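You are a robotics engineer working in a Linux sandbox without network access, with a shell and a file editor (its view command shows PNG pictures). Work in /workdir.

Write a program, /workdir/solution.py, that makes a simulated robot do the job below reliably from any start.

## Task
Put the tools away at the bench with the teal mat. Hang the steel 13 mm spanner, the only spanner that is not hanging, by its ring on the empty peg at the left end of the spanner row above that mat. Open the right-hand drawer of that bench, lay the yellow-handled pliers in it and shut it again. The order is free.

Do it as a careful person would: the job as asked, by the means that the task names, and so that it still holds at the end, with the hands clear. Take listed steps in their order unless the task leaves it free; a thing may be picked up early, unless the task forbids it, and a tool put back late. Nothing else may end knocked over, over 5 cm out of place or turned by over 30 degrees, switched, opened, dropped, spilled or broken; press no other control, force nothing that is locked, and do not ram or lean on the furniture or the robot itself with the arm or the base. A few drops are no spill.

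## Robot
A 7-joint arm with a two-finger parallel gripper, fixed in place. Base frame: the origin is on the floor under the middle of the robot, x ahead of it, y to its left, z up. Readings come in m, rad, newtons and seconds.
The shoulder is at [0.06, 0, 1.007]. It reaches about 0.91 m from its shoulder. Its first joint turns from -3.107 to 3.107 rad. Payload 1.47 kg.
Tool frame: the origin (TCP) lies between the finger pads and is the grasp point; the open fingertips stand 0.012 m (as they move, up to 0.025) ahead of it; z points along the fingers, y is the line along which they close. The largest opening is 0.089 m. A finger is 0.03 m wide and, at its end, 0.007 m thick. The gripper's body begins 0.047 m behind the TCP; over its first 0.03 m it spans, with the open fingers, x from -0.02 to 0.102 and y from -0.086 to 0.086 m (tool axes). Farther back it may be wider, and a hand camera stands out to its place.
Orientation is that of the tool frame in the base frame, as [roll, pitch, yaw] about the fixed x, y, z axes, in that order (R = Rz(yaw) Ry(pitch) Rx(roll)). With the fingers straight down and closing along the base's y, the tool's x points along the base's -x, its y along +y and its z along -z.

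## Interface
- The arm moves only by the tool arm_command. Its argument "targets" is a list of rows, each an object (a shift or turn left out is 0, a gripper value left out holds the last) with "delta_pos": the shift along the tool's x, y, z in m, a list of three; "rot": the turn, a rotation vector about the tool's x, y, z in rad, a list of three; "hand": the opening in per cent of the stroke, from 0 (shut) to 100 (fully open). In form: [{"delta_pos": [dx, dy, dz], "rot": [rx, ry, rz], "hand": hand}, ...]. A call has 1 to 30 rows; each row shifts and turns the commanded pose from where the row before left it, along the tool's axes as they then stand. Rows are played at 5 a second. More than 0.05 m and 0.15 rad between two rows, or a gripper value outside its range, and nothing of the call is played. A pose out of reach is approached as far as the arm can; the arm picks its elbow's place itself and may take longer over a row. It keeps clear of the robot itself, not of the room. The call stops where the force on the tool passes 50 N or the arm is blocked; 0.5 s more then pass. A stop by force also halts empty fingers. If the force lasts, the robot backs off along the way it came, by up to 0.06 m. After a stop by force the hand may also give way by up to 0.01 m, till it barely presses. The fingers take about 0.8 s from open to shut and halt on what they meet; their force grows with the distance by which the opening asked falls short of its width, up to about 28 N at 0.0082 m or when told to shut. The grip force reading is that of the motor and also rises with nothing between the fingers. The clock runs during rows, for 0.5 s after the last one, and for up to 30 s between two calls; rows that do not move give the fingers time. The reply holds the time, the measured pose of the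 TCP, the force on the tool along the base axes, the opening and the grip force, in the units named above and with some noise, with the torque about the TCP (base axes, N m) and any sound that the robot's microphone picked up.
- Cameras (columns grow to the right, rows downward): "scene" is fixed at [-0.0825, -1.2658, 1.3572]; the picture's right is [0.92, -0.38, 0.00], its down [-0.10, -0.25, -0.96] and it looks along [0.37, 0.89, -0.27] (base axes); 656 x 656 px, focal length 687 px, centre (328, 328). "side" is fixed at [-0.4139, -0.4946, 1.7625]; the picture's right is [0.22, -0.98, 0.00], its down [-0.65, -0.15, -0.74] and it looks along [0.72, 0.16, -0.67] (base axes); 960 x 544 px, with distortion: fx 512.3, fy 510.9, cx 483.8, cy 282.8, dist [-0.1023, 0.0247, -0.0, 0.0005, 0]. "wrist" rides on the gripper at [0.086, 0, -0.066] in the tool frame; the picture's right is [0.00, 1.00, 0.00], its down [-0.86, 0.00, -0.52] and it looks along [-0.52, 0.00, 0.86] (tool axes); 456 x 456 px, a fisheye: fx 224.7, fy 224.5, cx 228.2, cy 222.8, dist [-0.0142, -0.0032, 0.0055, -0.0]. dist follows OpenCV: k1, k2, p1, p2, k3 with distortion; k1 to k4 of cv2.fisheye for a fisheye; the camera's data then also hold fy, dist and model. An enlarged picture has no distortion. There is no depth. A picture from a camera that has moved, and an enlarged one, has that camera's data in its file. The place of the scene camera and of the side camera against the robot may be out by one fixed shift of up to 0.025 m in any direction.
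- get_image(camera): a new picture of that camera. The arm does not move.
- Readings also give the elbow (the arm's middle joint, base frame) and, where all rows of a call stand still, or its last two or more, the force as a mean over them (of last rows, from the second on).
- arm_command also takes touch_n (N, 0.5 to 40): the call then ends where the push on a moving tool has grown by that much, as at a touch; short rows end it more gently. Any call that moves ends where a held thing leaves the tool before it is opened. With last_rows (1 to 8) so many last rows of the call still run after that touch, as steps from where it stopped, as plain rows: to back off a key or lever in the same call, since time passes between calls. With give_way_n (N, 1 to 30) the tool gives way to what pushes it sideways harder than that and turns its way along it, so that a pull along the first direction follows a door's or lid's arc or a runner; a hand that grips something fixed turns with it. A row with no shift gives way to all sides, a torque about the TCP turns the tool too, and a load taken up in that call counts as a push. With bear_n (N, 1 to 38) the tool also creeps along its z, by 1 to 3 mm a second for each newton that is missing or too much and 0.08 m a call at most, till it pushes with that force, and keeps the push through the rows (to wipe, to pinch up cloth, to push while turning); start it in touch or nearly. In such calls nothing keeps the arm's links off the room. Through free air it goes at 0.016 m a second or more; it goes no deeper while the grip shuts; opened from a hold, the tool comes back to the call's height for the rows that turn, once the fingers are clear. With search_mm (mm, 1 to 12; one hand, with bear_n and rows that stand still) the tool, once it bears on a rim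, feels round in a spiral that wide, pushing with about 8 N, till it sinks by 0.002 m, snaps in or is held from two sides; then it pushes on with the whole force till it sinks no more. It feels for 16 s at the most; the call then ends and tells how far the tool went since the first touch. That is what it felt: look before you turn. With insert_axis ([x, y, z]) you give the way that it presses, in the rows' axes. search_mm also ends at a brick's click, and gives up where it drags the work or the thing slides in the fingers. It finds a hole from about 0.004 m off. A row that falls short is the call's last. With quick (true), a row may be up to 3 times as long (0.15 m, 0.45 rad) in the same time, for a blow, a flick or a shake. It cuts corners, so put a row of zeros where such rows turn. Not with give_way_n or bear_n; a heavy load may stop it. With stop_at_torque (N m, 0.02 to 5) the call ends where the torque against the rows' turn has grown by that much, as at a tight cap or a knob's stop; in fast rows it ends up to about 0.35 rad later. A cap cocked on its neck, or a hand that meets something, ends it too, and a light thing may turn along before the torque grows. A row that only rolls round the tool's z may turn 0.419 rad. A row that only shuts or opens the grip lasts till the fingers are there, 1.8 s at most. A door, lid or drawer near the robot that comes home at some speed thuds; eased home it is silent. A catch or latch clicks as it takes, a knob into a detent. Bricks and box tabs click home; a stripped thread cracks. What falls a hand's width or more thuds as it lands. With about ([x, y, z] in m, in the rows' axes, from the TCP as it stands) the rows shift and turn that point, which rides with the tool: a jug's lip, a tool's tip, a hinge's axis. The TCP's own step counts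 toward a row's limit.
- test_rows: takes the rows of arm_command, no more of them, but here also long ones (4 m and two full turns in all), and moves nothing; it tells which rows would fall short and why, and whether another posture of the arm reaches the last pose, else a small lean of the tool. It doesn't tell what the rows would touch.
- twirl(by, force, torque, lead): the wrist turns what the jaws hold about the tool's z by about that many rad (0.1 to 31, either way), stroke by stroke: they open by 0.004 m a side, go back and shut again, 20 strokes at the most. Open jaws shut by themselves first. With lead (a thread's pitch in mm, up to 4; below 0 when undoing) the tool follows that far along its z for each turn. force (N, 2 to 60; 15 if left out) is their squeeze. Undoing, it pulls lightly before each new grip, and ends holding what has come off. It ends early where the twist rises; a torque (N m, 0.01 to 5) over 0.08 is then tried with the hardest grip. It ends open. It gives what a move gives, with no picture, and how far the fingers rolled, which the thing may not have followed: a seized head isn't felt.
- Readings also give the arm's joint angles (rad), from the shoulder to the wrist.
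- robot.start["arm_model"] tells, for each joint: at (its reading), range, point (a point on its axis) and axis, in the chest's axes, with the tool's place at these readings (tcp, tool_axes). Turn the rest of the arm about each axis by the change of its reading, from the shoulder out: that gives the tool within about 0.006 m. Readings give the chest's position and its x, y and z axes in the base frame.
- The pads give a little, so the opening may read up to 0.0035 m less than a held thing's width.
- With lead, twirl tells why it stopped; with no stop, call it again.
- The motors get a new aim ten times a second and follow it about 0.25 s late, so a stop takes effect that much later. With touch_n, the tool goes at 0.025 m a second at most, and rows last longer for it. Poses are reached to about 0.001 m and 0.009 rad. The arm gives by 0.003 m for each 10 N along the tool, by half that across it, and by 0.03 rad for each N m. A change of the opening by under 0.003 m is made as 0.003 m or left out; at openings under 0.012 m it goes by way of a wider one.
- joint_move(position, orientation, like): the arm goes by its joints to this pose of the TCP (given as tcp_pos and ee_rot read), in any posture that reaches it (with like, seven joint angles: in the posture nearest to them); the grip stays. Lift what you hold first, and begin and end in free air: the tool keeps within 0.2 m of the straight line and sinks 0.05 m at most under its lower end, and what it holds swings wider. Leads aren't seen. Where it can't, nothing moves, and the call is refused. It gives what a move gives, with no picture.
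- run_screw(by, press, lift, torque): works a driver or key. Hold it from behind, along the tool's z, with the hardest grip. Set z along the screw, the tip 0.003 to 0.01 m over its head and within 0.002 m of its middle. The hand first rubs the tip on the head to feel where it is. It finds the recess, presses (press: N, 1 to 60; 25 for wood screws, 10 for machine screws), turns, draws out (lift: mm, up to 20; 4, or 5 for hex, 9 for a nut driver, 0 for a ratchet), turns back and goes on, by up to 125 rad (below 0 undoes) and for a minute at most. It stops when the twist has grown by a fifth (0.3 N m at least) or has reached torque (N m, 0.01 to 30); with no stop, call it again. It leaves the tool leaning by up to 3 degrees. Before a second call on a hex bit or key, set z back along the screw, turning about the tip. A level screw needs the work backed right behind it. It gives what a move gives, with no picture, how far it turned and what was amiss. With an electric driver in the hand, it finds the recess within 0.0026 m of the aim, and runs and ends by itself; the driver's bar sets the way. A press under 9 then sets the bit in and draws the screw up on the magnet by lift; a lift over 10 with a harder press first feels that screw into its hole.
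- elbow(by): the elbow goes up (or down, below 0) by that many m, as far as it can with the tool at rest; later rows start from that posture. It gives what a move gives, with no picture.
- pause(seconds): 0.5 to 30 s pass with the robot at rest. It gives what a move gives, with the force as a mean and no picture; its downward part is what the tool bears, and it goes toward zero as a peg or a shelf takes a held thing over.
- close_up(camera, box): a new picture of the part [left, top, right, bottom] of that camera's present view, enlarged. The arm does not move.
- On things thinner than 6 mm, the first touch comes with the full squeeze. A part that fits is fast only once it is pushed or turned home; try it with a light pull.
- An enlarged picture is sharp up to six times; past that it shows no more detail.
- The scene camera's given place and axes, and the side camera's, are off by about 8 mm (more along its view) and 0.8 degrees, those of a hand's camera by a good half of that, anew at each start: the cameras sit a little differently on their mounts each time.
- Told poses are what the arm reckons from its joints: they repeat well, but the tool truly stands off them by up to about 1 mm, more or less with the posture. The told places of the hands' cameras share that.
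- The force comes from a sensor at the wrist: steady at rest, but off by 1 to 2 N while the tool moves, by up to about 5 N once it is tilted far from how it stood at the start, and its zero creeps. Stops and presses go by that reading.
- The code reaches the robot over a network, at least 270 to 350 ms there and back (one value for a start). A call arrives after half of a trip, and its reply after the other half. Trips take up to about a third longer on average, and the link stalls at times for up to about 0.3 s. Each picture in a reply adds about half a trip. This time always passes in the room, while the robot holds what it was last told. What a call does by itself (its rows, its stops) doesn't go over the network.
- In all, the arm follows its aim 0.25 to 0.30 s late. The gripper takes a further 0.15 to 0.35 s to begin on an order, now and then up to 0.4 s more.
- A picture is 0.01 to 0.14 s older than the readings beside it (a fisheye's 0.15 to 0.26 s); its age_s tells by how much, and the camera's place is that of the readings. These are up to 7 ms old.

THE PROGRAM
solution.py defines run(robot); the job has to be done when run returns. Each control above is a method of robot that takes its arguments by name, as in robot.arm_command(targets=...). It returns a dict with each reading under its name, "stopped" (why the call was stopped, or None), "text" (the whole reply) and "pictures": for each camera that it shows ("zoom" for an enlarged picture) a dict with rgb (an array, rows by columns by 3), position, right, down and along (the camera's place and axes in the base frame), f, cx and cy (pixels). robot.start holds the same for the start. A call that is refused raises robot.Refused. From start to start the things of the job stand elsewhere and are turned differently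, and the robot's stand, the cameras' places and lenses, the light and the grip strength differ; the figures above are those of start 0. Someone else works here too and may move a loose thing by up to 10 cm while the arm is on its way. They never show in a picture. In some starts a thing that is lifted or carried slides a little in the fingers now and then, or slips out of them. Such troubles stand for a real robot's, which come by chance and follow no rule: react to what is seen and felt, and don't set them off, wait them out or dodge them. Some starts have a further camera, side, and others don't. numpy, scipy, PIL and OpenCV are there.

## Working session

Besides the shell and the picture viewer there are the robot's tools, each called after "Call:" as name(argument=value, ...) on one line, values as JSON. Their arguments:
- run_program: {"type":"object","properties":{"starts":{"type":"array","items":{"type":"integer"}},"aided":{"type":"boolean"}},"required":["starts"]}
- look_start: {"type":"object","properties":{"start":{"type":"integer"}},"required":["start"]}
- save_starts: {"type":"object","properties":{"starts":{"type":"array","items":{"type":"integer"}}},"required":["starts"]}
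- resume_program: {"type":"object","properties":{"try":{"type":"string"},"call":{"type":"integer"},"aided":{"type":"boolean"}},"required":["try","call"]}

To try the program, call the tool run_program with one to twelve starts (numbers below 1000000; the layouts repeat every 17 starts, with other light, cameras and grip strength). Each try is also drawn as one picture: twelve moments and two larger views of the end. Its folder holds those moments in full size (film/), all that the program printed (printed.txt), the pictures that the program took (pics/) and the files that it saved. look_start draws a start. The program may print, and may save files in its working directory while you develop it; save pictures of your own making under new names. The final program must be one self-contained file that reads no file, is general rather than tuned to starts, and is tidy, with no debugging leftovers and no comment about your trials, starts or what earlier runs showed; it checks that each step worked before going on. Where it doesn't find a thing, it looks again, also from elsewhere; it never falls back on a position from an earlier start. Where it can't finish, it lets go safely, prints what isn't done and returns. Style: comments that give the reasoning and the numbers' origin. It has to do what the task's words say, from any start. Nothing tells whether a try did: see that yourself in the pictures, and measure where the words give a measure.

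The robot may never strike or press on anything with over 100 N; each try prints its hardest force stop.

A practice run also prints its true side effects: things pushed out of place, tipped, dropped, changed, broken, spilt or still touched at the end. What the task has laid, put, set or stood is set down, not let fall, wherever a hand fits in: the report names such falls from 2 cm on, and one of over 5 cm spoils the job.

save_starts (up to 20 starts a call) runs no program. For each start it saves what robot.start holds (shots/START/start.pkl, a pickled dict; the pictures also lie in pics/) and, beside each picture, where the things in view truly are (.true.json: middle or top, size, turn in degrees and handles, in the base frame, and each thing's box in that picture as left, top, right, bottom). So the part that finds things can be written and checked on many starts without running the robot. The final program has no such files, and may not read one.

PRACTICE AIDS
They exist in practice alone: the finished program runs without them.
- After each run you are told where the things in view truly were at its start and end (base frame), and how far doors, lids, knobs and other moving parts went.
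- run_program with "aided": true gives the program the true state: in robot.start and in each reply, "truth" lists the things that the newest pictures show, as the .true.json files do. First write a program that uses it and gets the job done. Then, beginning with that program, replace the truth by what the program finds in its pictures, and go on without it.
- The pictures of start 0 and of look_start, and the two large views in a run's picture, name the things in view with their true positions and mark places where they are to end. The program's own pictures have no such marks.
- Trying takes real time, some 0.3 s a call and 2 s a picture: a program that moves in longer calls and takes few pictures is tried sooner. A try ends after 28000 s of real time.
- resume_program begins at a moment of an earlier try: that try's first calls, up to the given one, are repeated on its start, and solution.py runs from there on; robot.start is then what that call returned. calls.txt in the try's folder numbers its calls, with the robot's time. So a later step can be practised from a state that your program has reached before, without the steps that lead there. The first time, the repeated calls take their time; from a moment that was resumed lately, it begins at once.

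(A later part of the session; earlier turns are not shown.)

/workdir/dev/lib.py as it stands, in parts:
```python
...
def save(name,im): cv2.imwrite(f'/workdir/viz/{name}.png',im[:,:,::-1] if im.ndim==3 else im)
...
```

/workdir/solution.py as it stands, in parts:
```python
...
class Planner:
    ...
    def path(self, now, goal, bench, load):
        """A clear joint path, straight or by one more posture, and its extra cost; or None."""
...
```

```bash
cd /workdir; ls runs/026_start48; head -c 2500 runs/026_start48/calls.txt; echo; grep -n "def \|print(" solution.py | sed -n 1,200p
```

```text
calls.txt
film
film.png
pics
printed.txt
solution.py
1 1.2 s pause
2 3.2 s joint_move
3 5.2 s joint_move
4 6.5 s pause
5 6.9 s get_image
6 8.6 s joint_move
7 9.9 s pause
8 10.3 s get_image
9 12.8 s joint_move
10 14.2 s pause
11 14.6 s get_image
12 17.4 s joint_move
13 20.0 s joint_move
14 21.4 s pause
15 21.7 s get_image
16 23.4 s pause
17 24.6 s arm_command
18 27.1 s joint_move
19 29.3 s joint_move
20 30.6 s pause
21 31.0 s get_image
22 33.8 s joint_move
23 35.3 s pause
24 35.7 s get_image
25 39.8 s arm_command
26 42.4 s joint_move
27 45.8 s arm_command
28 47.7 s arm_command
29 53.4 s arm_command
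30 55.3 s arm_command
31 57.1 s arm_command
32 59.5 s arm_command
33 61.6 s joint_move
34 63.0 s pause
35 63.4 s get_image
36 65.0 s arm_command
37 67.6 s joint_move
38 69.0 s pause
39 69.3 s get_image
40 73.4 s joint_move
41 74.8 s pause
42 75.1 s get_image
43 78.8 s arm_command
44 83.5 s arm_command
45 84.8 s pause
46 85.2 s get_image
47 87.4 s pause
48 91.5 s arm_command
49 92.8 s arm_command
50 94.6 s arm_command
51 96.5 s arm_command
52 98.1 s arm_command
53 99.5 s pause
54 101.4 s arm_command
55 102.8 s arm_command
56 104.9 s arm_command
57 107.7 s joint_move
58 110.3 s joint_move
59 111.6 s pause
60 112.0 s get_image
61 116.0 s joint_move
62 118.5 s joint_move
63 120.0 s pause
64 120.3 s get_image
65 123.2 s arm_command
66 127.7 s arm_command
67 129.2 s pause
68 129.6 s get_image
69 131.7 s pause
70 135.6 s arm_command
71 137.0 s arm_command
72 138.9 s arm_command
73 140.8 s arm_command
74 142.6 s arm_command
75 144.1 s pause
76 147.2 s joint_move
77 149.9 s arm_command
78 151.3 s pause
79 157.6 s arm_command
80 159.3 s arm_command
81 160.9 s arm_command
82 163.4 s arm_command
83 165.7 s arm_command
84 168.6 s joint_move
85 170.0 s pause
86 170.3 s get_image
87 172.2 s pause
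88 174.5 s arm_command
89 177.5 s joint_move
90 180.8 s arm_command
91 182.5 s arm_command
92 188.0 s arm_command
93 191.9 s arm_command
94 194.0 s arm_command
95 195.9 s arm_command
96 198.1 s arm_command
97 200.1 s joint_move
98 201.4 s pause
99 201.8 s get_image
100 203.8 s joint_move
101 205.2 s pause
102 205.7 s get_image
103 209.1 s pause
104 211.6 s joint_move
105 213.1 s joint_move
106 214.6 s pause
107 215.0 s get_image
108 217.8 s arm_command
109 219.2 s pause
110 219.6 s get_image
111 221.4 s joint_move
112 222.8 s pause
113 223.2 s get_image
114 223.7 s close_up
115 225.4 s arm_command
116 226.7 s pause
117 227.3 s get_image
118 227.8 s close_up
119 229.4 s arm_command
120 230.8 s pause
121 231.2 s get_image
122 231.8 s close
22:def unit(v):
27:def turn(axis, angle):
31:def tool_axes(z, x):
38:def heading(angle):
45:    def __init__(self, start):
56:    def forward(self, q):
69:    def solve(self, q, pos, rot, steps, ease=0.0):
113:    def __init__(self, origin, yaw):
119:    def world(self, local):
122:    def local(self, world):
125:    def distance(self, points):
132:    def shelter(self, points):
147:    def __init__(self, handle):
151:    def handle(self):
154:    def area(self):
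159:    def boxes(self):
168:def segment_distance(points, a, b):
191:    def __init__(self, kinematics):
195:    def clearance(self, q, bench, hand=True, load=None):
221:    def body_gap(self, poses, bench):
227:    def plain_postures(self, pos):
235:    def hindrance(self, poses, bench):
245:    def postures(self, now, chain, bench):
278:    def path(self, now, goal, bench, load):
280:        def gaps(a, b):
301:    def plans(self, now, chains, bench, load, extra):
321:def between(p0, r0, p1, r1, step, swing):
335:    def __init__(self, robot):
342:    def read(self, reply):
349:    def follow(self, poses, step=0.03, swing=0.12, settle=1, **options):
369:    def move(self, pos, rot=None, **options):
372:    def shift(self, by, **options):
375:    def glide(self, pos, rot=None, **options):
381:    def grip(self, width, **options):
388:    def rest(self):
393:    def travel(self, chains, bench, load=None, extra=None):
406:    def walk(self, path, last_pose):
427:def roll_pitch_yaw(rot):
443:    def __init__(self, picture, mount=None):
457:    def stretch(self, radius):
464:    def project(self, points):
471:    def rays(self, pixels):
481:    def on_plane(self, pixels, point, normal=UP):
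485:    def sample(self, points, image=None):
497:def grid(origin, across, down, us, vs):
502:def viewpoint(target, direction, distance, side):
516:def teal(rgb):
522:def largest_blob(mask):
529:def rough_bench(view, shoulder, height):
543:    def overhang(guess):
555:def mat_edges(view, bench, reach):
582:def fit_bench(pictures, bench):
590:    def misses(state, edges):
623:def spanner_outline(p):
633:def edge_outline(p):
638:def handles_outline(p):
645:def pliers_outline(p):
650:def steel_evidence(colours, on_mat, shown):
660:def dark_evidence(colours, on_mat, shown):
667:def yellow_evidence(colours, *_):
672:def hidden_by_hand(view, places, opening):
686:def stencil(outline, points):
693:def match_outline(evidence, xs, ys, outline):
713:    def misfit(guess):
730:    def __init__(self, middle, yaw):
733:    def world(self, x, y):
736:    def same_place(self, other):
740:    def covers(self, kind, spot):
744:def find_lying(view, opening, bench, kind, in_drawer=False, expected=None):
768:def thin_steel(view):
779:def find_leaning(views, bench):
787:    def way(rise, bearing):
808:    def misfit(line):
827:def shade(view, places, reach):
835:def triangulate(origins, targets):
842:def hanging_rings(view, bench, depth):
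849:    def flanks(image, by):
868:def next_peg(views, bench):
883:def peg_tip(views, bench, near):
910:def tip_through_ring(view, bench, tip):
927:def find_handle(views, bench, xs):
936:    def kernel(inside, around):
943:    def light(view, x):
960:def held_ring(view, pinch, ring, sideways):
966:    def axis_at(middle):
999:    def misses(guess):
1003:        def radii(rays):
1019:def free_places(view, opening, bench):
1089:def standing_height(rot, opening):
1096:def way_down(pos, rot, bench, shoulder):
1116:    def __init__(self, kind, lying, hold, lean, roll):
1131:    def load(self):
1134:    def laying(self, place):
1140:def cheapest(grasps, extra):
1150:    def __init__(self, robot):
1158:    def look(self):
1163:    def close_up(self, place, half):
1170:    def look_at(self, target, direction, distance, sides):
1176:    def first_views(self):
1186:    def survey(self):
1204:    def facing_board(self, lens):
1209:    def find_peg(self):
1232:    def find_tool(self, kind):
1252:    def holding(self):
1256:    def release(self):
1267:    def touch_down(self, pos, push, step):
1273:    def go_over(self, kind, lying, missed):
1285:    def pick_up(self, kind):
1327:    def pinch(self, grasp):
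1335:    def lift(self, high):
1343:    def rake(self, kind, lying, goals):
1380:    def lay_down(self, places):
1413:    def let_go(self):
1437:    def ring_pose(self, ring, axis, inward, up, tilt):
1443:    def sight_ring(self, ring):
1456:    def thread(self, poses):
1471:    def carry_to_board(self, ring, axis):
1489:    def hang(self):
1510:    def spanner_hangs(self):
1522:    def lay_flat(self):
1550:    def stow_spanner(self):
1567:    def find_drawer(self):
1583:    def slide_drawer(self, to):
1603:        def on_bar():
1622:    def look_in_drawer(self):
1628:    def pliers_in_drawer(self):
1632:    def stow_pliers(self):
1652:    def shut_drawer(self):
1662:def attempt(job, step, tries):
1672:            print(f"{step.__name__.replace('_', ' ')}: {trouble}")
1678:def run(robot):
1682:        print(f"Not done: the whole job, since {trouble}.")
1696:            print(f"Not done: {name}, since {trouble}.")
1698:        print("Done: the spanner hangs on its peg and the pliers lie in the shut drawer.")
```

```bash
cd /workdir; sed -n 1228,1436p solution.py; cmp solution.py runs/026_start48/solution.py && echo same_as_run
```

```text
            if tip is not None:
                return tip
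        raise Trouble("the empty peg was not seen")

    def find_tool(self, kind):
        """Look over the mat, then to its sides, its back and the open drawer for what may have fallen."""
        for target, slant in (((0, 0, 0), 0.4), ((0, 0.17, 0), 0.5), ((0, -0.17, 0), 0.6), ((0.1, 0, 0), 1.1)):
            view = self.look_at(target, (slant, 0, -1), 0.27, [(1, 0, 0), (0, 1, 0), (0, -1, 0)])
            lying = find_lying(view, self.arm.opening, self.bench, kind)
            if not lying and kind is Pliers:
                lying = self.pliers_in_drawer()
            if lying:
                return lying
            # A spanner that has fallen may stand on its narrow edge; a push from the side lays it flat.
            standing = kind is Spanner and find_lying(view, self.arm.opening, self.bench, SpannerOnEdge)
            if standing:
                self.rake(kind, standing, [standing.world(0, y) for y in (-0.05, 0.05)])
        raise Trouble(f"no {kind.name} could be seen")

    # ---- Taking and laying

    # How near to the arm a tool is fetched: more than its half length from the bench's edge.
    NEAR_SIDE = -0.06

    def holding(self):
        """Whether the shut fingers have something between them."""
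        return self.held is not None and 0.002 < self.arm.opening < Grasp.GAP - 0.004

    def release(self):
        """Open the fingers at a surface."""
        # The spanner's shank is 4 mm thick. Held by that, it stands on its edge and is tipped flat.
        on_edge = self.holding() and self.arm.opening < 0.007
        self.arm.grip(Grasp.GAP)
        self.held = None
        if on_edge:
            self.arm.rest()
            self.arm.shift(0.004 * UP)
            self.arm.shift(0.022 * unit(self.arm.rot[:, 1] * (1, 1, 0)), step=0.004, touch_n=8)

    def touch_down(self, pos, push, step):
        """Lower the hand to a little under pos till it is pushed back; gives its height over pos."""
        self.arm.rest()
        self.arm.move(pos - 0.008 * UP, step=step, touch_n=push)
        return self.arm.pos[2] - pos[2]

    def go_over(self, kind, lying, missed):
        """Bring the hand high over the best grasp on a tool, and give that; None if there is none."""
        arm, bench = self.arm, self.bench
        for holds, leans in ((kind.holds, kind.leans), (kind.far_holds, kind.far_leans)):
            grasps = [Grasp(kind, lying, hold, lean, roll) for hold in holds for lean in leans for roll in kind.rolls]
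            hindrance = arm.planner.hindrance([(grasp.pos, grasp.rot) for grasp in grasps], bench)
            grasps = cheapest(grasps, hindrance + [10 * missed.count(grasp.hold[:2]) for grasp in grasps])
            ways = [way_down(grasp.pos, grasp.rot, bench, arm.kin.shoulder) for grasp in grasps]
            with suppress(NoWay):
                return grasps[arm.travel(ways, bench, extra=[grasp.cost for grasp in grasps])]
        return None

    def pick_up(self, kind):
        """Take a tool. It is looked at again twice on the way, since someone may move it meanwhile."""
        arm, bench = self.arm, self.bench
        lying, missed, doubted = None, [], False
        for _ in range(8):
            arm.grip(arm.STROKE)
            planned = lying or self.find_tool(kind)
            in_drawer = planned.middle[2] < bench.origin[2] - 0.05
            grasp = self.go_over(kind, planned, missed)
            if not grasp:
                if in_drawer:
                    break
                # Pushed along its length, a tool only swings aside.
                goals = bench.world([(self.NEAR_SIDE, y, 0) for y in (-0.14, -0.05, 0.04, 0.13)])
                self.rake(kind, planned, goals[np.abs(unit(goals - planned.middle) @ planned.axes[:, 0]) < 0.75])
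                lying = None
                continue
            lying = find_lying(self.look(), arm.opening, bench, kind, in_drawer, grasp.spot)
            if not lying or not lying.same_place(planned):
                continue
            grasp = Grasp(kind, lying, grasp.hold, *grasp.tilts)
            high, over, _ = way_down(grasp.pos, grasp.rot, bench, arm.kin.shoulder)
            arm.grip(Grasp.GAP)
            arm.follow([high, over], step=0.02, touch_n=6)
            lying = find_lying(self.look(), arm.opening, bench, kind, in_drawer, grasp.spot)
            # From so near, the fit may slide along a tool that has not moved. If it differs a
            # second time, it is enough that the tool lies between the fingers.
            there = lying and (lying.same_place(grasp.source) or doubted and lying.covers(kind, grasp.spot))
            doubted = not there
            if there:
                lying = None
                if not self.pinch(grasp):
                    missed.append(grasp.hold[:2])
                elif self.lift(high):
                    if not grasp.makeshift or in_drawer:
                        return
                    self.let_go()
                    continue
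            self.release()
            arm.follow([(arm.aim[0] + 0.012 * UP, arm.aim[1]), high])
        raise Trouble(f"the {kind.name} could not be picked up")

    def pinch(self, grasp):
        """Feel for the surface and shut the fingers just clear of it; tells whether they have the tool."""
        self.touch_down(grasp.pos, 3, 0.0015)
        self.arm.shift(0.0012 * UP)
        self.arm.grip(0)
        self.held = grasp
        return abs(self.arm.opening - grasp.kind.width) < 0.003

    def lift(self, high):
        """Rise, gently at first; tells whether the tool came along."""
        arm = self.arm
        if not arm.shift(0.03 * UP, step=0.008):
            arm.move(*high, step=0.02)
        arm.rest()
        return self.holding()

    def rake(self, kind, lying, goals):
        """Push a tool that no grasp fits towards one of the goals, with the side of the shut fingers."""
        arm, bench = self.arm, self.bench
        span = np.arange(-0.12, 0.12, 0.004)
        ways, costs = [], []
        for goal in goals:
            inward, stroke = unit(goal - lying.middle), min(np.linalg.norm(goal - lying.middle), 0.09)
            # The fingers start in a free spot just behind a part of the tool, in line with its
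            # middle if that can be, so that it turns little.
            spots = grid(np.zeros(3), inward, np.cross(UP, inward), span, span).reshape(-1, 3)
            free, ahead = (kind.outline(((spots + by * inward) @ lying.axes)[:, :2]) for by in (0, 0.024))
            spots = spots[(free > 0.012) & (np.abs(ahead) < 0.002)]
            # A long stroke is worth most, and one towards the mat's middle, under the peg.
            worth = stroke - np.abs(np.cross(spots, inward)[:, 2]) - abs(bench.local(goal)[1] - 0.04) / 4
            # The more the hand leans, the farther it reaches and the more room it leaves at the board.
            for lean in (25, 40, 55, 65):
                rot = tool_axes(-UP, -inward) @ turn([0, 1, 0], np.radians(lean))
                poses = [(lying.middle + spot - rot @ (-FINGER_WIDTH / 2, 0, FINGER_REACH), rot) for spot in spots]
                cost = arm.planner.hindrance(poses, bench) + lean / 10 - 100 * worth
                if np.isfinite(cost).any():
                    pos = poses[cost.argmin()][0]
                    # A leaning finger overhangs the tool, so it comes down along its own length.
                    ways.append([(place, rot) for place in (pos + 0.08 * rot[:, 2] / rot[2, 2], pos,
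                                                            pos + stroke * inward)])
                    costs.append(cost.min())
        if not ways:
            raise Trouble(f"the {kind.name} lay out of reach")
        arm.grip(0)
        (high, rot), (pos, _), (end, _) = ways[arm.travel(ways, bench, extra=costs)]
        arm.move(pos + 0.004 * UP, step=0.005, touch_n=6)
        height = self.touch_down(pos, 3, 0.0015)
        # Beside the mat, the fingers stay above its edge so as not to drag it along.
        arm.shift((0.0015 + max(-height, 0)) * UP)
        arm.shift(end - pos, step=0.005, touch_n=15)
        arm.shift(0.6 * (high - pos) - 0.004 * unit(end - pos), step=0.01)
        arm.grip(arm.STROKE)

    def lay_down(self, places):
        """Set the held tool down at the best of the (place, cost) pairs that leave the hand room."""
        arm, bench, grasp = self.arm, self.bench, self.held
        poses = [grasp.laying(place) for place, _ in places]
        gaps = arm.planner.body_gap(poses, bench)
        costs = np.array([cost for _, cost in places]) + 80 * np.maximum(0.025 - gaps, 0)
        # The best place for each eighth of a turn, so that the wrist has a choice.
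        choices = {}
        for k in np.argsort(costs):
            if gaps[k] > 0.005:
                choices.setdefault(int(places[k][0].yaw // (np.pi / 4)) % 8, k)
        if not choices:
            raise Trouble(f"the hand has no room to lay the {grasp.kind.name} down")
        choices = list(choices.values())
        # It comes straight down from 70 mm over the bench, where even a tilted tool clears the edge.
        ways = [[(poses[k][0] + (bench.origin[2] + 0.07 - places[k][0].middle[2]) * UP, poses[k][1]), poses[k]]
                for k in choices]
        high, (pos, _) = ways[arm.travel(ways, bench, grasp.load(), [costs[k] for k in choices])]
        if pos[2] + 0.07 < high[0][2] - 0.001:
            arm.glide(pos + 0.07 * UP, step=0.02)
        # A tool that has tilted in the fingers lands on one end; a firmer push turns it flat.
        for push in (5, 12, 20):
            height = self.touch_down(pos, push, 0.003)
            if height < 0.003 or not self.holding():
                break
        landed = self.holding() and height < 0.012
        if landed:
            self.release()
        arm.move(arm.aim[0] + 0.02 * UP, step=0.008)
        arm.move(*high)
        if not landed:
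            raise Trouble(f"the {grasp.kind.name} did not come to lie flat")

    def let_go(self):
        """Set down a tool that is still held: where it lay, or a hand's width nearer if that was far off."""
        arm, bench = self.arm, self.bench
        arm.rest()
        if self.holding():
            source = self.held.source
            x, y, z = bench.local(source.middle)
            # Not from the drawer; beyond x = 0.02 the shelf and the board begin to cramp the hand.
            if z > -0.05 and (self.held.makeshift or x > 0.02):
                x, y, _ = bench.local(source.middle + 0.11 * unit((arm.kin.shoulder - source.middle) * (1, 1, 0)))
                x = max(x, self.NEAR_SIDE)
            self.lay_down([(Lying(bench.world([x + dx, y + dy, z]), source.yaw), 50 * np.hypot(dx, dy))
                           for dx, dy in ((0, 0), (-0.03, 0), (0, 0.03), (0, -0.03))])
        self.held = None

    # ---- The spanner

    # Places of the ring's middle (inward and up from the peg's tip) with its axis's tilt in degrees.
    # The hook slopes down from its tip, 8 mm in and 9 mm down, to a level shank 40 mm long. Tilted
    # by 20 degrees, the 8 mm thick ring has 2 mm of play all along that way, and the camera still
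    # passes under the shelf's front board.
    SIGHTING = [(-0.06, -0.04, 20), (-0.022, -0.001, 15)]
    THREADING = [(-0.009, 0.0025, 20), (-0.002, 0.0, 20), (0.0085, -0.0078, 20), (0.028, -0.0087, 0)]

same_as_run
```

```bash
cd /workdir; for s in 46 47 48 49 50 51 52 53 54 55 56 57; do echo -n "$s: "; awk '{c=$4; m["pause"]="p"; m["joint_move"]="J"; m["get_image"]="I"; m["arm_command"]="a"; m["close_up"]="Z"; printf "%s", (c in m)?m[c]:"?"}' runs/026_start$s/calls.txt; echo; done; ls runs/026_start48/pics | grep png | tr '\n' ' '; echo; ls runs/026_start53/pics | grep png | tr '\n' ' '; echo; ls runs/026_start57/pics | grep png | tr '\n' ' '
```

```text
46: pJJpIJJJpIJpIJpIpaJJpIJpIaJaaaaaaJpIaJJpIJpIaapIpaaaaapJapaaaaaJpIpaJJJaaaaaaaJJpIJpIpJJJpIapIJpIZapIZapIZaaJJpIJJpIaapIpaaaaapJJapIZapIZaaaaaaaaJpIppp
47: pJJpIJpIJpIJJpIpaJJpIJpIaJaaaaaaJJpIaJpIJpIaapIpaaaaapJapaaaaaJpIpaJaaaaaaaJpIJpIpJJpIapIJpIZapIZapIZaaJJpIJpIaapIpaaaaapJapIZapIZaaaaapIZaaaaaaaaJpIppp
48: pJJpIJpIJpIJJpIpaJJpIJpIaJaaaaaaJpIaJpIJpIaapIpaaaaapaaaJJpIJJpIaapIpaaaaapJapaaaaaJpIpaJaaaaaaaJpIJpIpJJpIapIJpIZapIZapIZaaJJpIJpIaapIpaaaaapJapIZapIZaaaaaaaaJpIppp
49: pJJpIJJpIJpIJJpIpaJJpIJpIaJaaaaaaJpIaJpIJpIaapIpaaaaapJapaaaaaJpIpaJaaaaaaaJpIJpIpJJpIapIJpIZapIZapIZaaJJpIJpIaapIpaaaaapJapIZapIZaaaaaaaaJpIppp
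50: pJJpIJJpIJpIJJpIpaJJpIJpIaJaaaaaaJJpIaJpIJpIaapIpaaaaapJapaaaaaJpIpaJJaaaaaaaJpIJpIpJJpIapIJpIZapIZapIZaaJJpIJJpIaapIpaaaaapJJapIZapIZaaaaaaaaJpIppp
51: pJJpIJpIJpIJJpIpaJJpIJpIaJaaaaaaJpIaJpIJpIaapIpaaaaapJapaaaaaJpIpaJaaaaaaaJpIJpIpJJpIapIJpIZapIZapIZaaJJpIJpIaapIpaaaaapJapIZapIZaaaaaaaaJpIppp
52: pJpIJJpIJpIJJpIpaJJpIJpIaJaaaaaaJpIaJpIJpIaapIpaaaaapJapaaaaaJpIpaJaaaaaaaJpIJpIpJJpIapIJpIZapIZapIZaaJJpIJpIaapIpaaaaapJapIZapIZaaaaaaaaJpIppp
53: pJJpIJpIJpIJJpIpaJJpIJpIaJaaaaaaJpIaJpIJpIaapIaaaJpIaapIpaaaaapJJapaaaaaJpIpaJaaaaaaaJpIJpIpJJpIapIJpIZapIZapIZaaJJpIJJpIaapIpaaaapaaaJpIJpIaapIpaaaaapJapIZapIZaaaaaaaaJpIppp
54: pJJpIJJJpIJpIJpIpaJJpIJJpIaJaaaaaaJpIaJJpIJpIaapIpaaaaapJapaaaaaJpIpaJJJaaaaaaaJJpIJpIpJJpIapIJpIZapIZapIZaaJJpIJpIaapIpaaaaapJapaJpIJpIJpIJJpIJJpIJpIapIJpIZapIZapIZaaJJpIJpIaapIpaaaaapJapIZapIZaaaaaaaaJpIppp
55: pJJpIJpIJpIJJpIpaJJpIJpIaJaaaaaaJpIaJpIJpIaapIpaaaaapJapaaaaaJpIpaJaaaaaaaJpIJpIpJJpIapIJpIZapIZapIZaaJJpIJJpIaapIpaaaaapJJapIZapIZaaaaaaaaJpIppp
56: pJJpIJJpIJpIJJpIpaJJpIJpIaJaaaaaaJpIaJpIJpIaapIpaaaaapJapaaaaaJpIpaJJaaaaaaaJpIJpIpJJpIapIJpIZapIZapIZaaJJpIJpIaapIpaaaaapJpaJJpIJpIJJpIJJpIJJpIJJpIapIJpIZapIZapIZaaJJpIJpIaapIpaaaapaaaJpIJpIaapIpaaaaapJapIZapIZaaaaaaaaJpIppp
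57: pJpIJJpIJpIJJpIpaJJpIJpIaJaaaaaaJpIaJpIJpIaapIpaaaaapJapaaaaaJpIpaJaaaaaaaJpIJpIpJJpIapIJpIZapIZapIZaaJJpIJJpIaapIaaaJpIJpIaapIpaaaaapJJapIZapIZaaaaaaaaJpIppp
000_scene.png 000_side.png 000_wrist.png 006_wrist.png 009_wrist.png 013_wrist.png 018_wrist.png 026_wrist.png 030_wrist.png 045_wrist.png 050_wrist.png 054_wrist.png 060_wrist.png 078_wrist.png 083_wrist.png 088_wrist.png 110_wrist.png 125_wrist.png 129_wrist.png 135_wrist.png 138_wrist.png 141_wrist.png 142_zoom.png 146_wrist.png 147_zoom.png 150_wrist.png 151_zoom.png 158_wrist.png 161_wrist.png 166_wrist.png 178_wrist.png 179_zoom.png 183_wrist.png 184_zoom.png 196_wrist.png 
000_scene.png 000_side.png 000_wrist.png 007_wrist.png 010_wrist.png 014_wrist.png 019_wrist.png 026_wrist.png 030_wrist.png 045_wrist.png 050_wrist.png 054_wrist.png 060_wrist.png 067_wrist.png 073_wrist.png 097_wrist.png 113_wrist.png 116_wrist.png 122_wrist.png 125_wrist.png 129_wrist.png 130_zoom.png 133_wrist.png 134_zoom.png 138_wrist.png 139_zoom.png 145_wrist.png 150_wrist.png 155_wrist.png 168_wrist.png 171_wrist.png 176_wrist.png 189_wrist.png 190_zoom.png 193_wrist.png 194_zoom.png 206_wrist.png 
000_scene.png 000_side.png 000_wrist.png 005_wrist.png 010_wrist.png 014_wrist.png 019_wrist.png 026_wrist.png 030_wrist.png 045_wrist.png 050_wrist.png 054_wrist.png 059_wrist.png 082_wrist.png 099_wrist.png 102_wrist.png 108_wrist.png 112_wrist.png 115_wrist.png 116_zoom.png 119_wrist.png 120_zoom.png 124_wrist.png 125_zoom.png 132_wrist.png 137_wrist.png 141_wrist.png 148_wrist.png 152_wrist.png 156_wrist.png 170_wrist.png 171_zoom.png 175_wrist.png 176_zoom.png 188_wrist.png 
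```

```bash
cd /workdir; ls runs/026_start56/pics | grep wrist.png | tr '\n' ' '; echo
python3 - <<'E'
from PIL import Image, ImageDraw
import glob,os
def sheet(rows,name):
    W=300
    im=Image.new('RGB',(W*max(len(r[1]) for r in rows),W*len(rows)),'white')
    for j,(s,ns) in enumerate(rows):
        for i,n in enumerate(ns):
            p=Image.open(f'runs/026_start{s}/pics/{n:03d}_wrist.png').convert('RGB').resize((W,W))
            ImageDraw.Draw(p).text((4,4),f'{s}: {n}',fill=(255,0,0))
            im.paste(p,(i*W,j*W))
    im.save(name)
n56=sorted(int(os.path.basename(f)[:3]) for f in glob.glob('runs/026_start56/pics/*_wrist.png'))
sheet([(48,[50,54,60,78,83]),(53,[50,54,60,67,73]),(53,[145,150,155,168,171]),(57,[132,137,141,148,152]),(56,n56[-9:-4])],'/tmp/extra_rounds.png')
E
for s in 48:48,57 53:128,140 56:178,195; do st=${s%%:*}; r=${s##*:}; echo "== $st"; sed -n ${r}p runs/026_start$st/calls.txt; done; sed -n 1456,1508p solution.py
```

```text
000_wrist.png 006_wrist.png 011_wrist.png 015_wrist.png 020_wrist.png 027_wrist.png 031_wrist.png 046_wrist.png 051_wrist.png 055_wrist.png 060_wrist.png 083_wrist.png 101_wrist.png 104_wrist.png 110_wrist.png 113_wrist.png 117_wrist.png 121_wrist.png 125_wrist.png 134_wrist.png 137_wrist.png 142_wrist.png 158_wrist.png 161_wrist.png 166_wrist.png 170_wrist.png 175_wrist.png 179_wrist.png 182_wrist.png 186_wrist.png 190_wrist.png 194_wrist.png 202_wrist.png 205_wrist.png 210_wrist.png 223_wrist.png 226_wrist.png 231_wrist.png 243_wrist.png 247_wrist.png 260_wrist.png 
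== 48
48 91.5 s arm_command
49 92.8 s arm_command
50 94.6 s arm_command
51 96.5 s arm_command
52 98.1 s arm_command
53 99.5 s pause
54 101.4 s arm_command
55 102.8 s arm_command
56 104.9 s arm_command
57 107.7 s joint_move
== 53
128 244.4 s arm_command
129 246.2 s arm_command
130 248.1 s arm_command
131 249.4 s pause
132 251.3 s arm_command
133 253.0 s arm_command
134 255.2 s arm_command
135 257.1 s joint_move
136 258.4 s pause
137 258.7 s get_image
138 261.7 s joint_move
139 263.1 s pause
140 263.4 s get_image
== 56
178 323.2 s arm_command
179 324.5 s arm_command
180 326.4 s arm_command
181 328.0 s arm_command
182 329.3 s pause
183 331.2 s arm_command
184 333.1 s arm_command
185 335.2 s arm_command
186 338.4 s joint_move
187 339.8 s pause
188 340.1 s get_image
189 344.6 s joint_move
190 345.9 s pause
191 346.3 s get_image
192 349.0 s arm_command
193 353.5 s arm_command
194 354.9 s pause
195 355.2 s get_image
    def thread(self, poses):
        """Pass the ring over the hook and lower it; tells whether the hook then carries it."""
        arm = self.arm
        arm.glide(*poses[0], step=0.01)
        passed = 1
        while passed < len(poses) and not arm.move(*poses[passed], step=0.002, swing=0.04, touch_n=5):
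            passed += 1
        if not self.holding():
            raise Trouble("the spanner slipped out at the peg")
        # Centred on the hook, the ring has 4.6 mm to sink before it is borne.
        if passed == len(poses) and arm.shift(-0.011 * UP, step=0.001, touch_n=2.5):
            return True
        # A ring that cannot be drawn back the way it came is caught on the hook.
        return bool(arm.follow(poses[passed - 1::-1], step=0.003, swing=0.05, touch_n=12))

    def carry_to_board(self, ring, axis):
        """Bring the spanner upright before the peg.

        It is kept low and level while it is turned, and raised over the open mat rather than
        among the things at the board, where a falling tool could do harm.
        """
        arm, bench, grasp = self.arm, self.bench, self.held
        level = grasp.laying(Lying(bench.world([-0.04, bench.local(self.tip)[1], 0.06]), bench.yaw))
        upright = self.ring_pose(ring, axis, -0.16, *self.SIGHTING[0][1:])
        onward = [self.ring_pose(ring, axis, *place) for place in self.SIGHTING + self.THREADING + [(-0.03, -0.014, 0)]]
        # Where the arm does not reach the level pose, it joins the way up later.
        rise = [level, *between(*level, *upright, 1.0, 0.35)]
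        chains = [rise[k:] + onward for k in range(len(rise))]
        chain = chains[arm.travel(chains, bench, grasp.load(), [1.5 * k for k in range(len(rise))])]
        stopped = arm.follow(chain[1:1 - len(onward)], step=0.02, swing=0.1)
        if stopped:
            raise Trouble(f"the way up to the peg ended early ({stopped})")

    def hang(self):
        arm, bench, grasp = self.arm, self.bench, self.held
        ring, axis = grasp.middle + grasp.axes @ (RING_AT, 0, RING_THICKNESS / 2), -grasp.axes[:, 2]
        self.carry_to_board(ring, axis)
        try:
            ring, axis, _ = self.sight_ring(ring)
            for _ in range(3):
                arm.glide(*self.ring_pose(ring, axis, *self.SIGHTING[1]), step=0.02)
                # Ring and hook in one picture: what the arm and the camera are off by drops out.
                ring, axis, view = self.sight_ring(ring)
                self.tip = tip_through_ring(view, bench, self.tip)
                if self.thread([self.ring_pose(ring, axis, *place) for place in self.THREADING]):
                    arm.grip(Grasp.GAP + 0.004)
                    self.held = None
                    return
            raise Trouble("the ring did not go over the peg")
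        finally:
            # Straight back, then down and out from under the shelf.
            back = arm.aim[0] - 0.05 * bench.ahead
            arm.follow([(back, arm.aim[1]), (back + bench.axes @ (-0.04, 0, -0.04), arm.aim[1])], step=0.012)
```

View /tmp/extra_rounds.png

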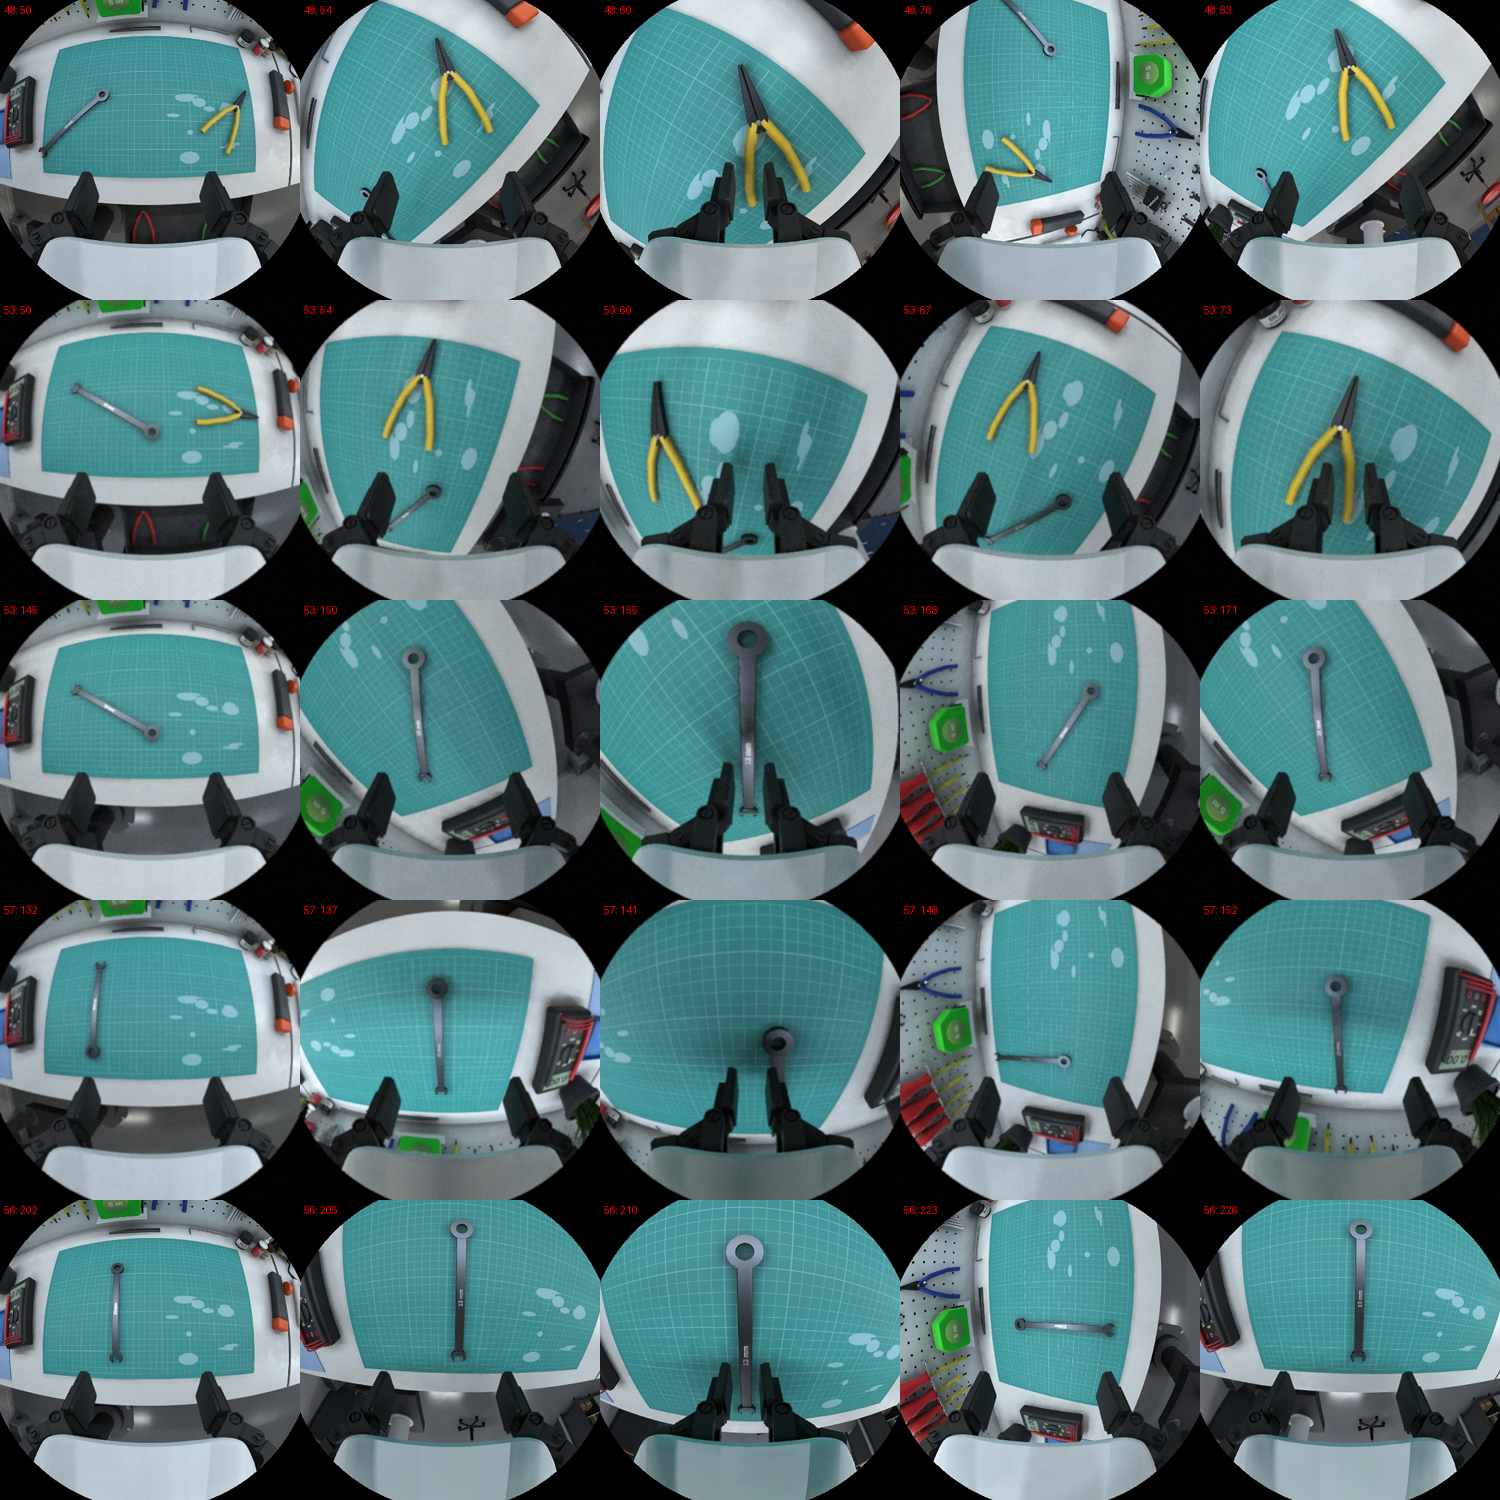

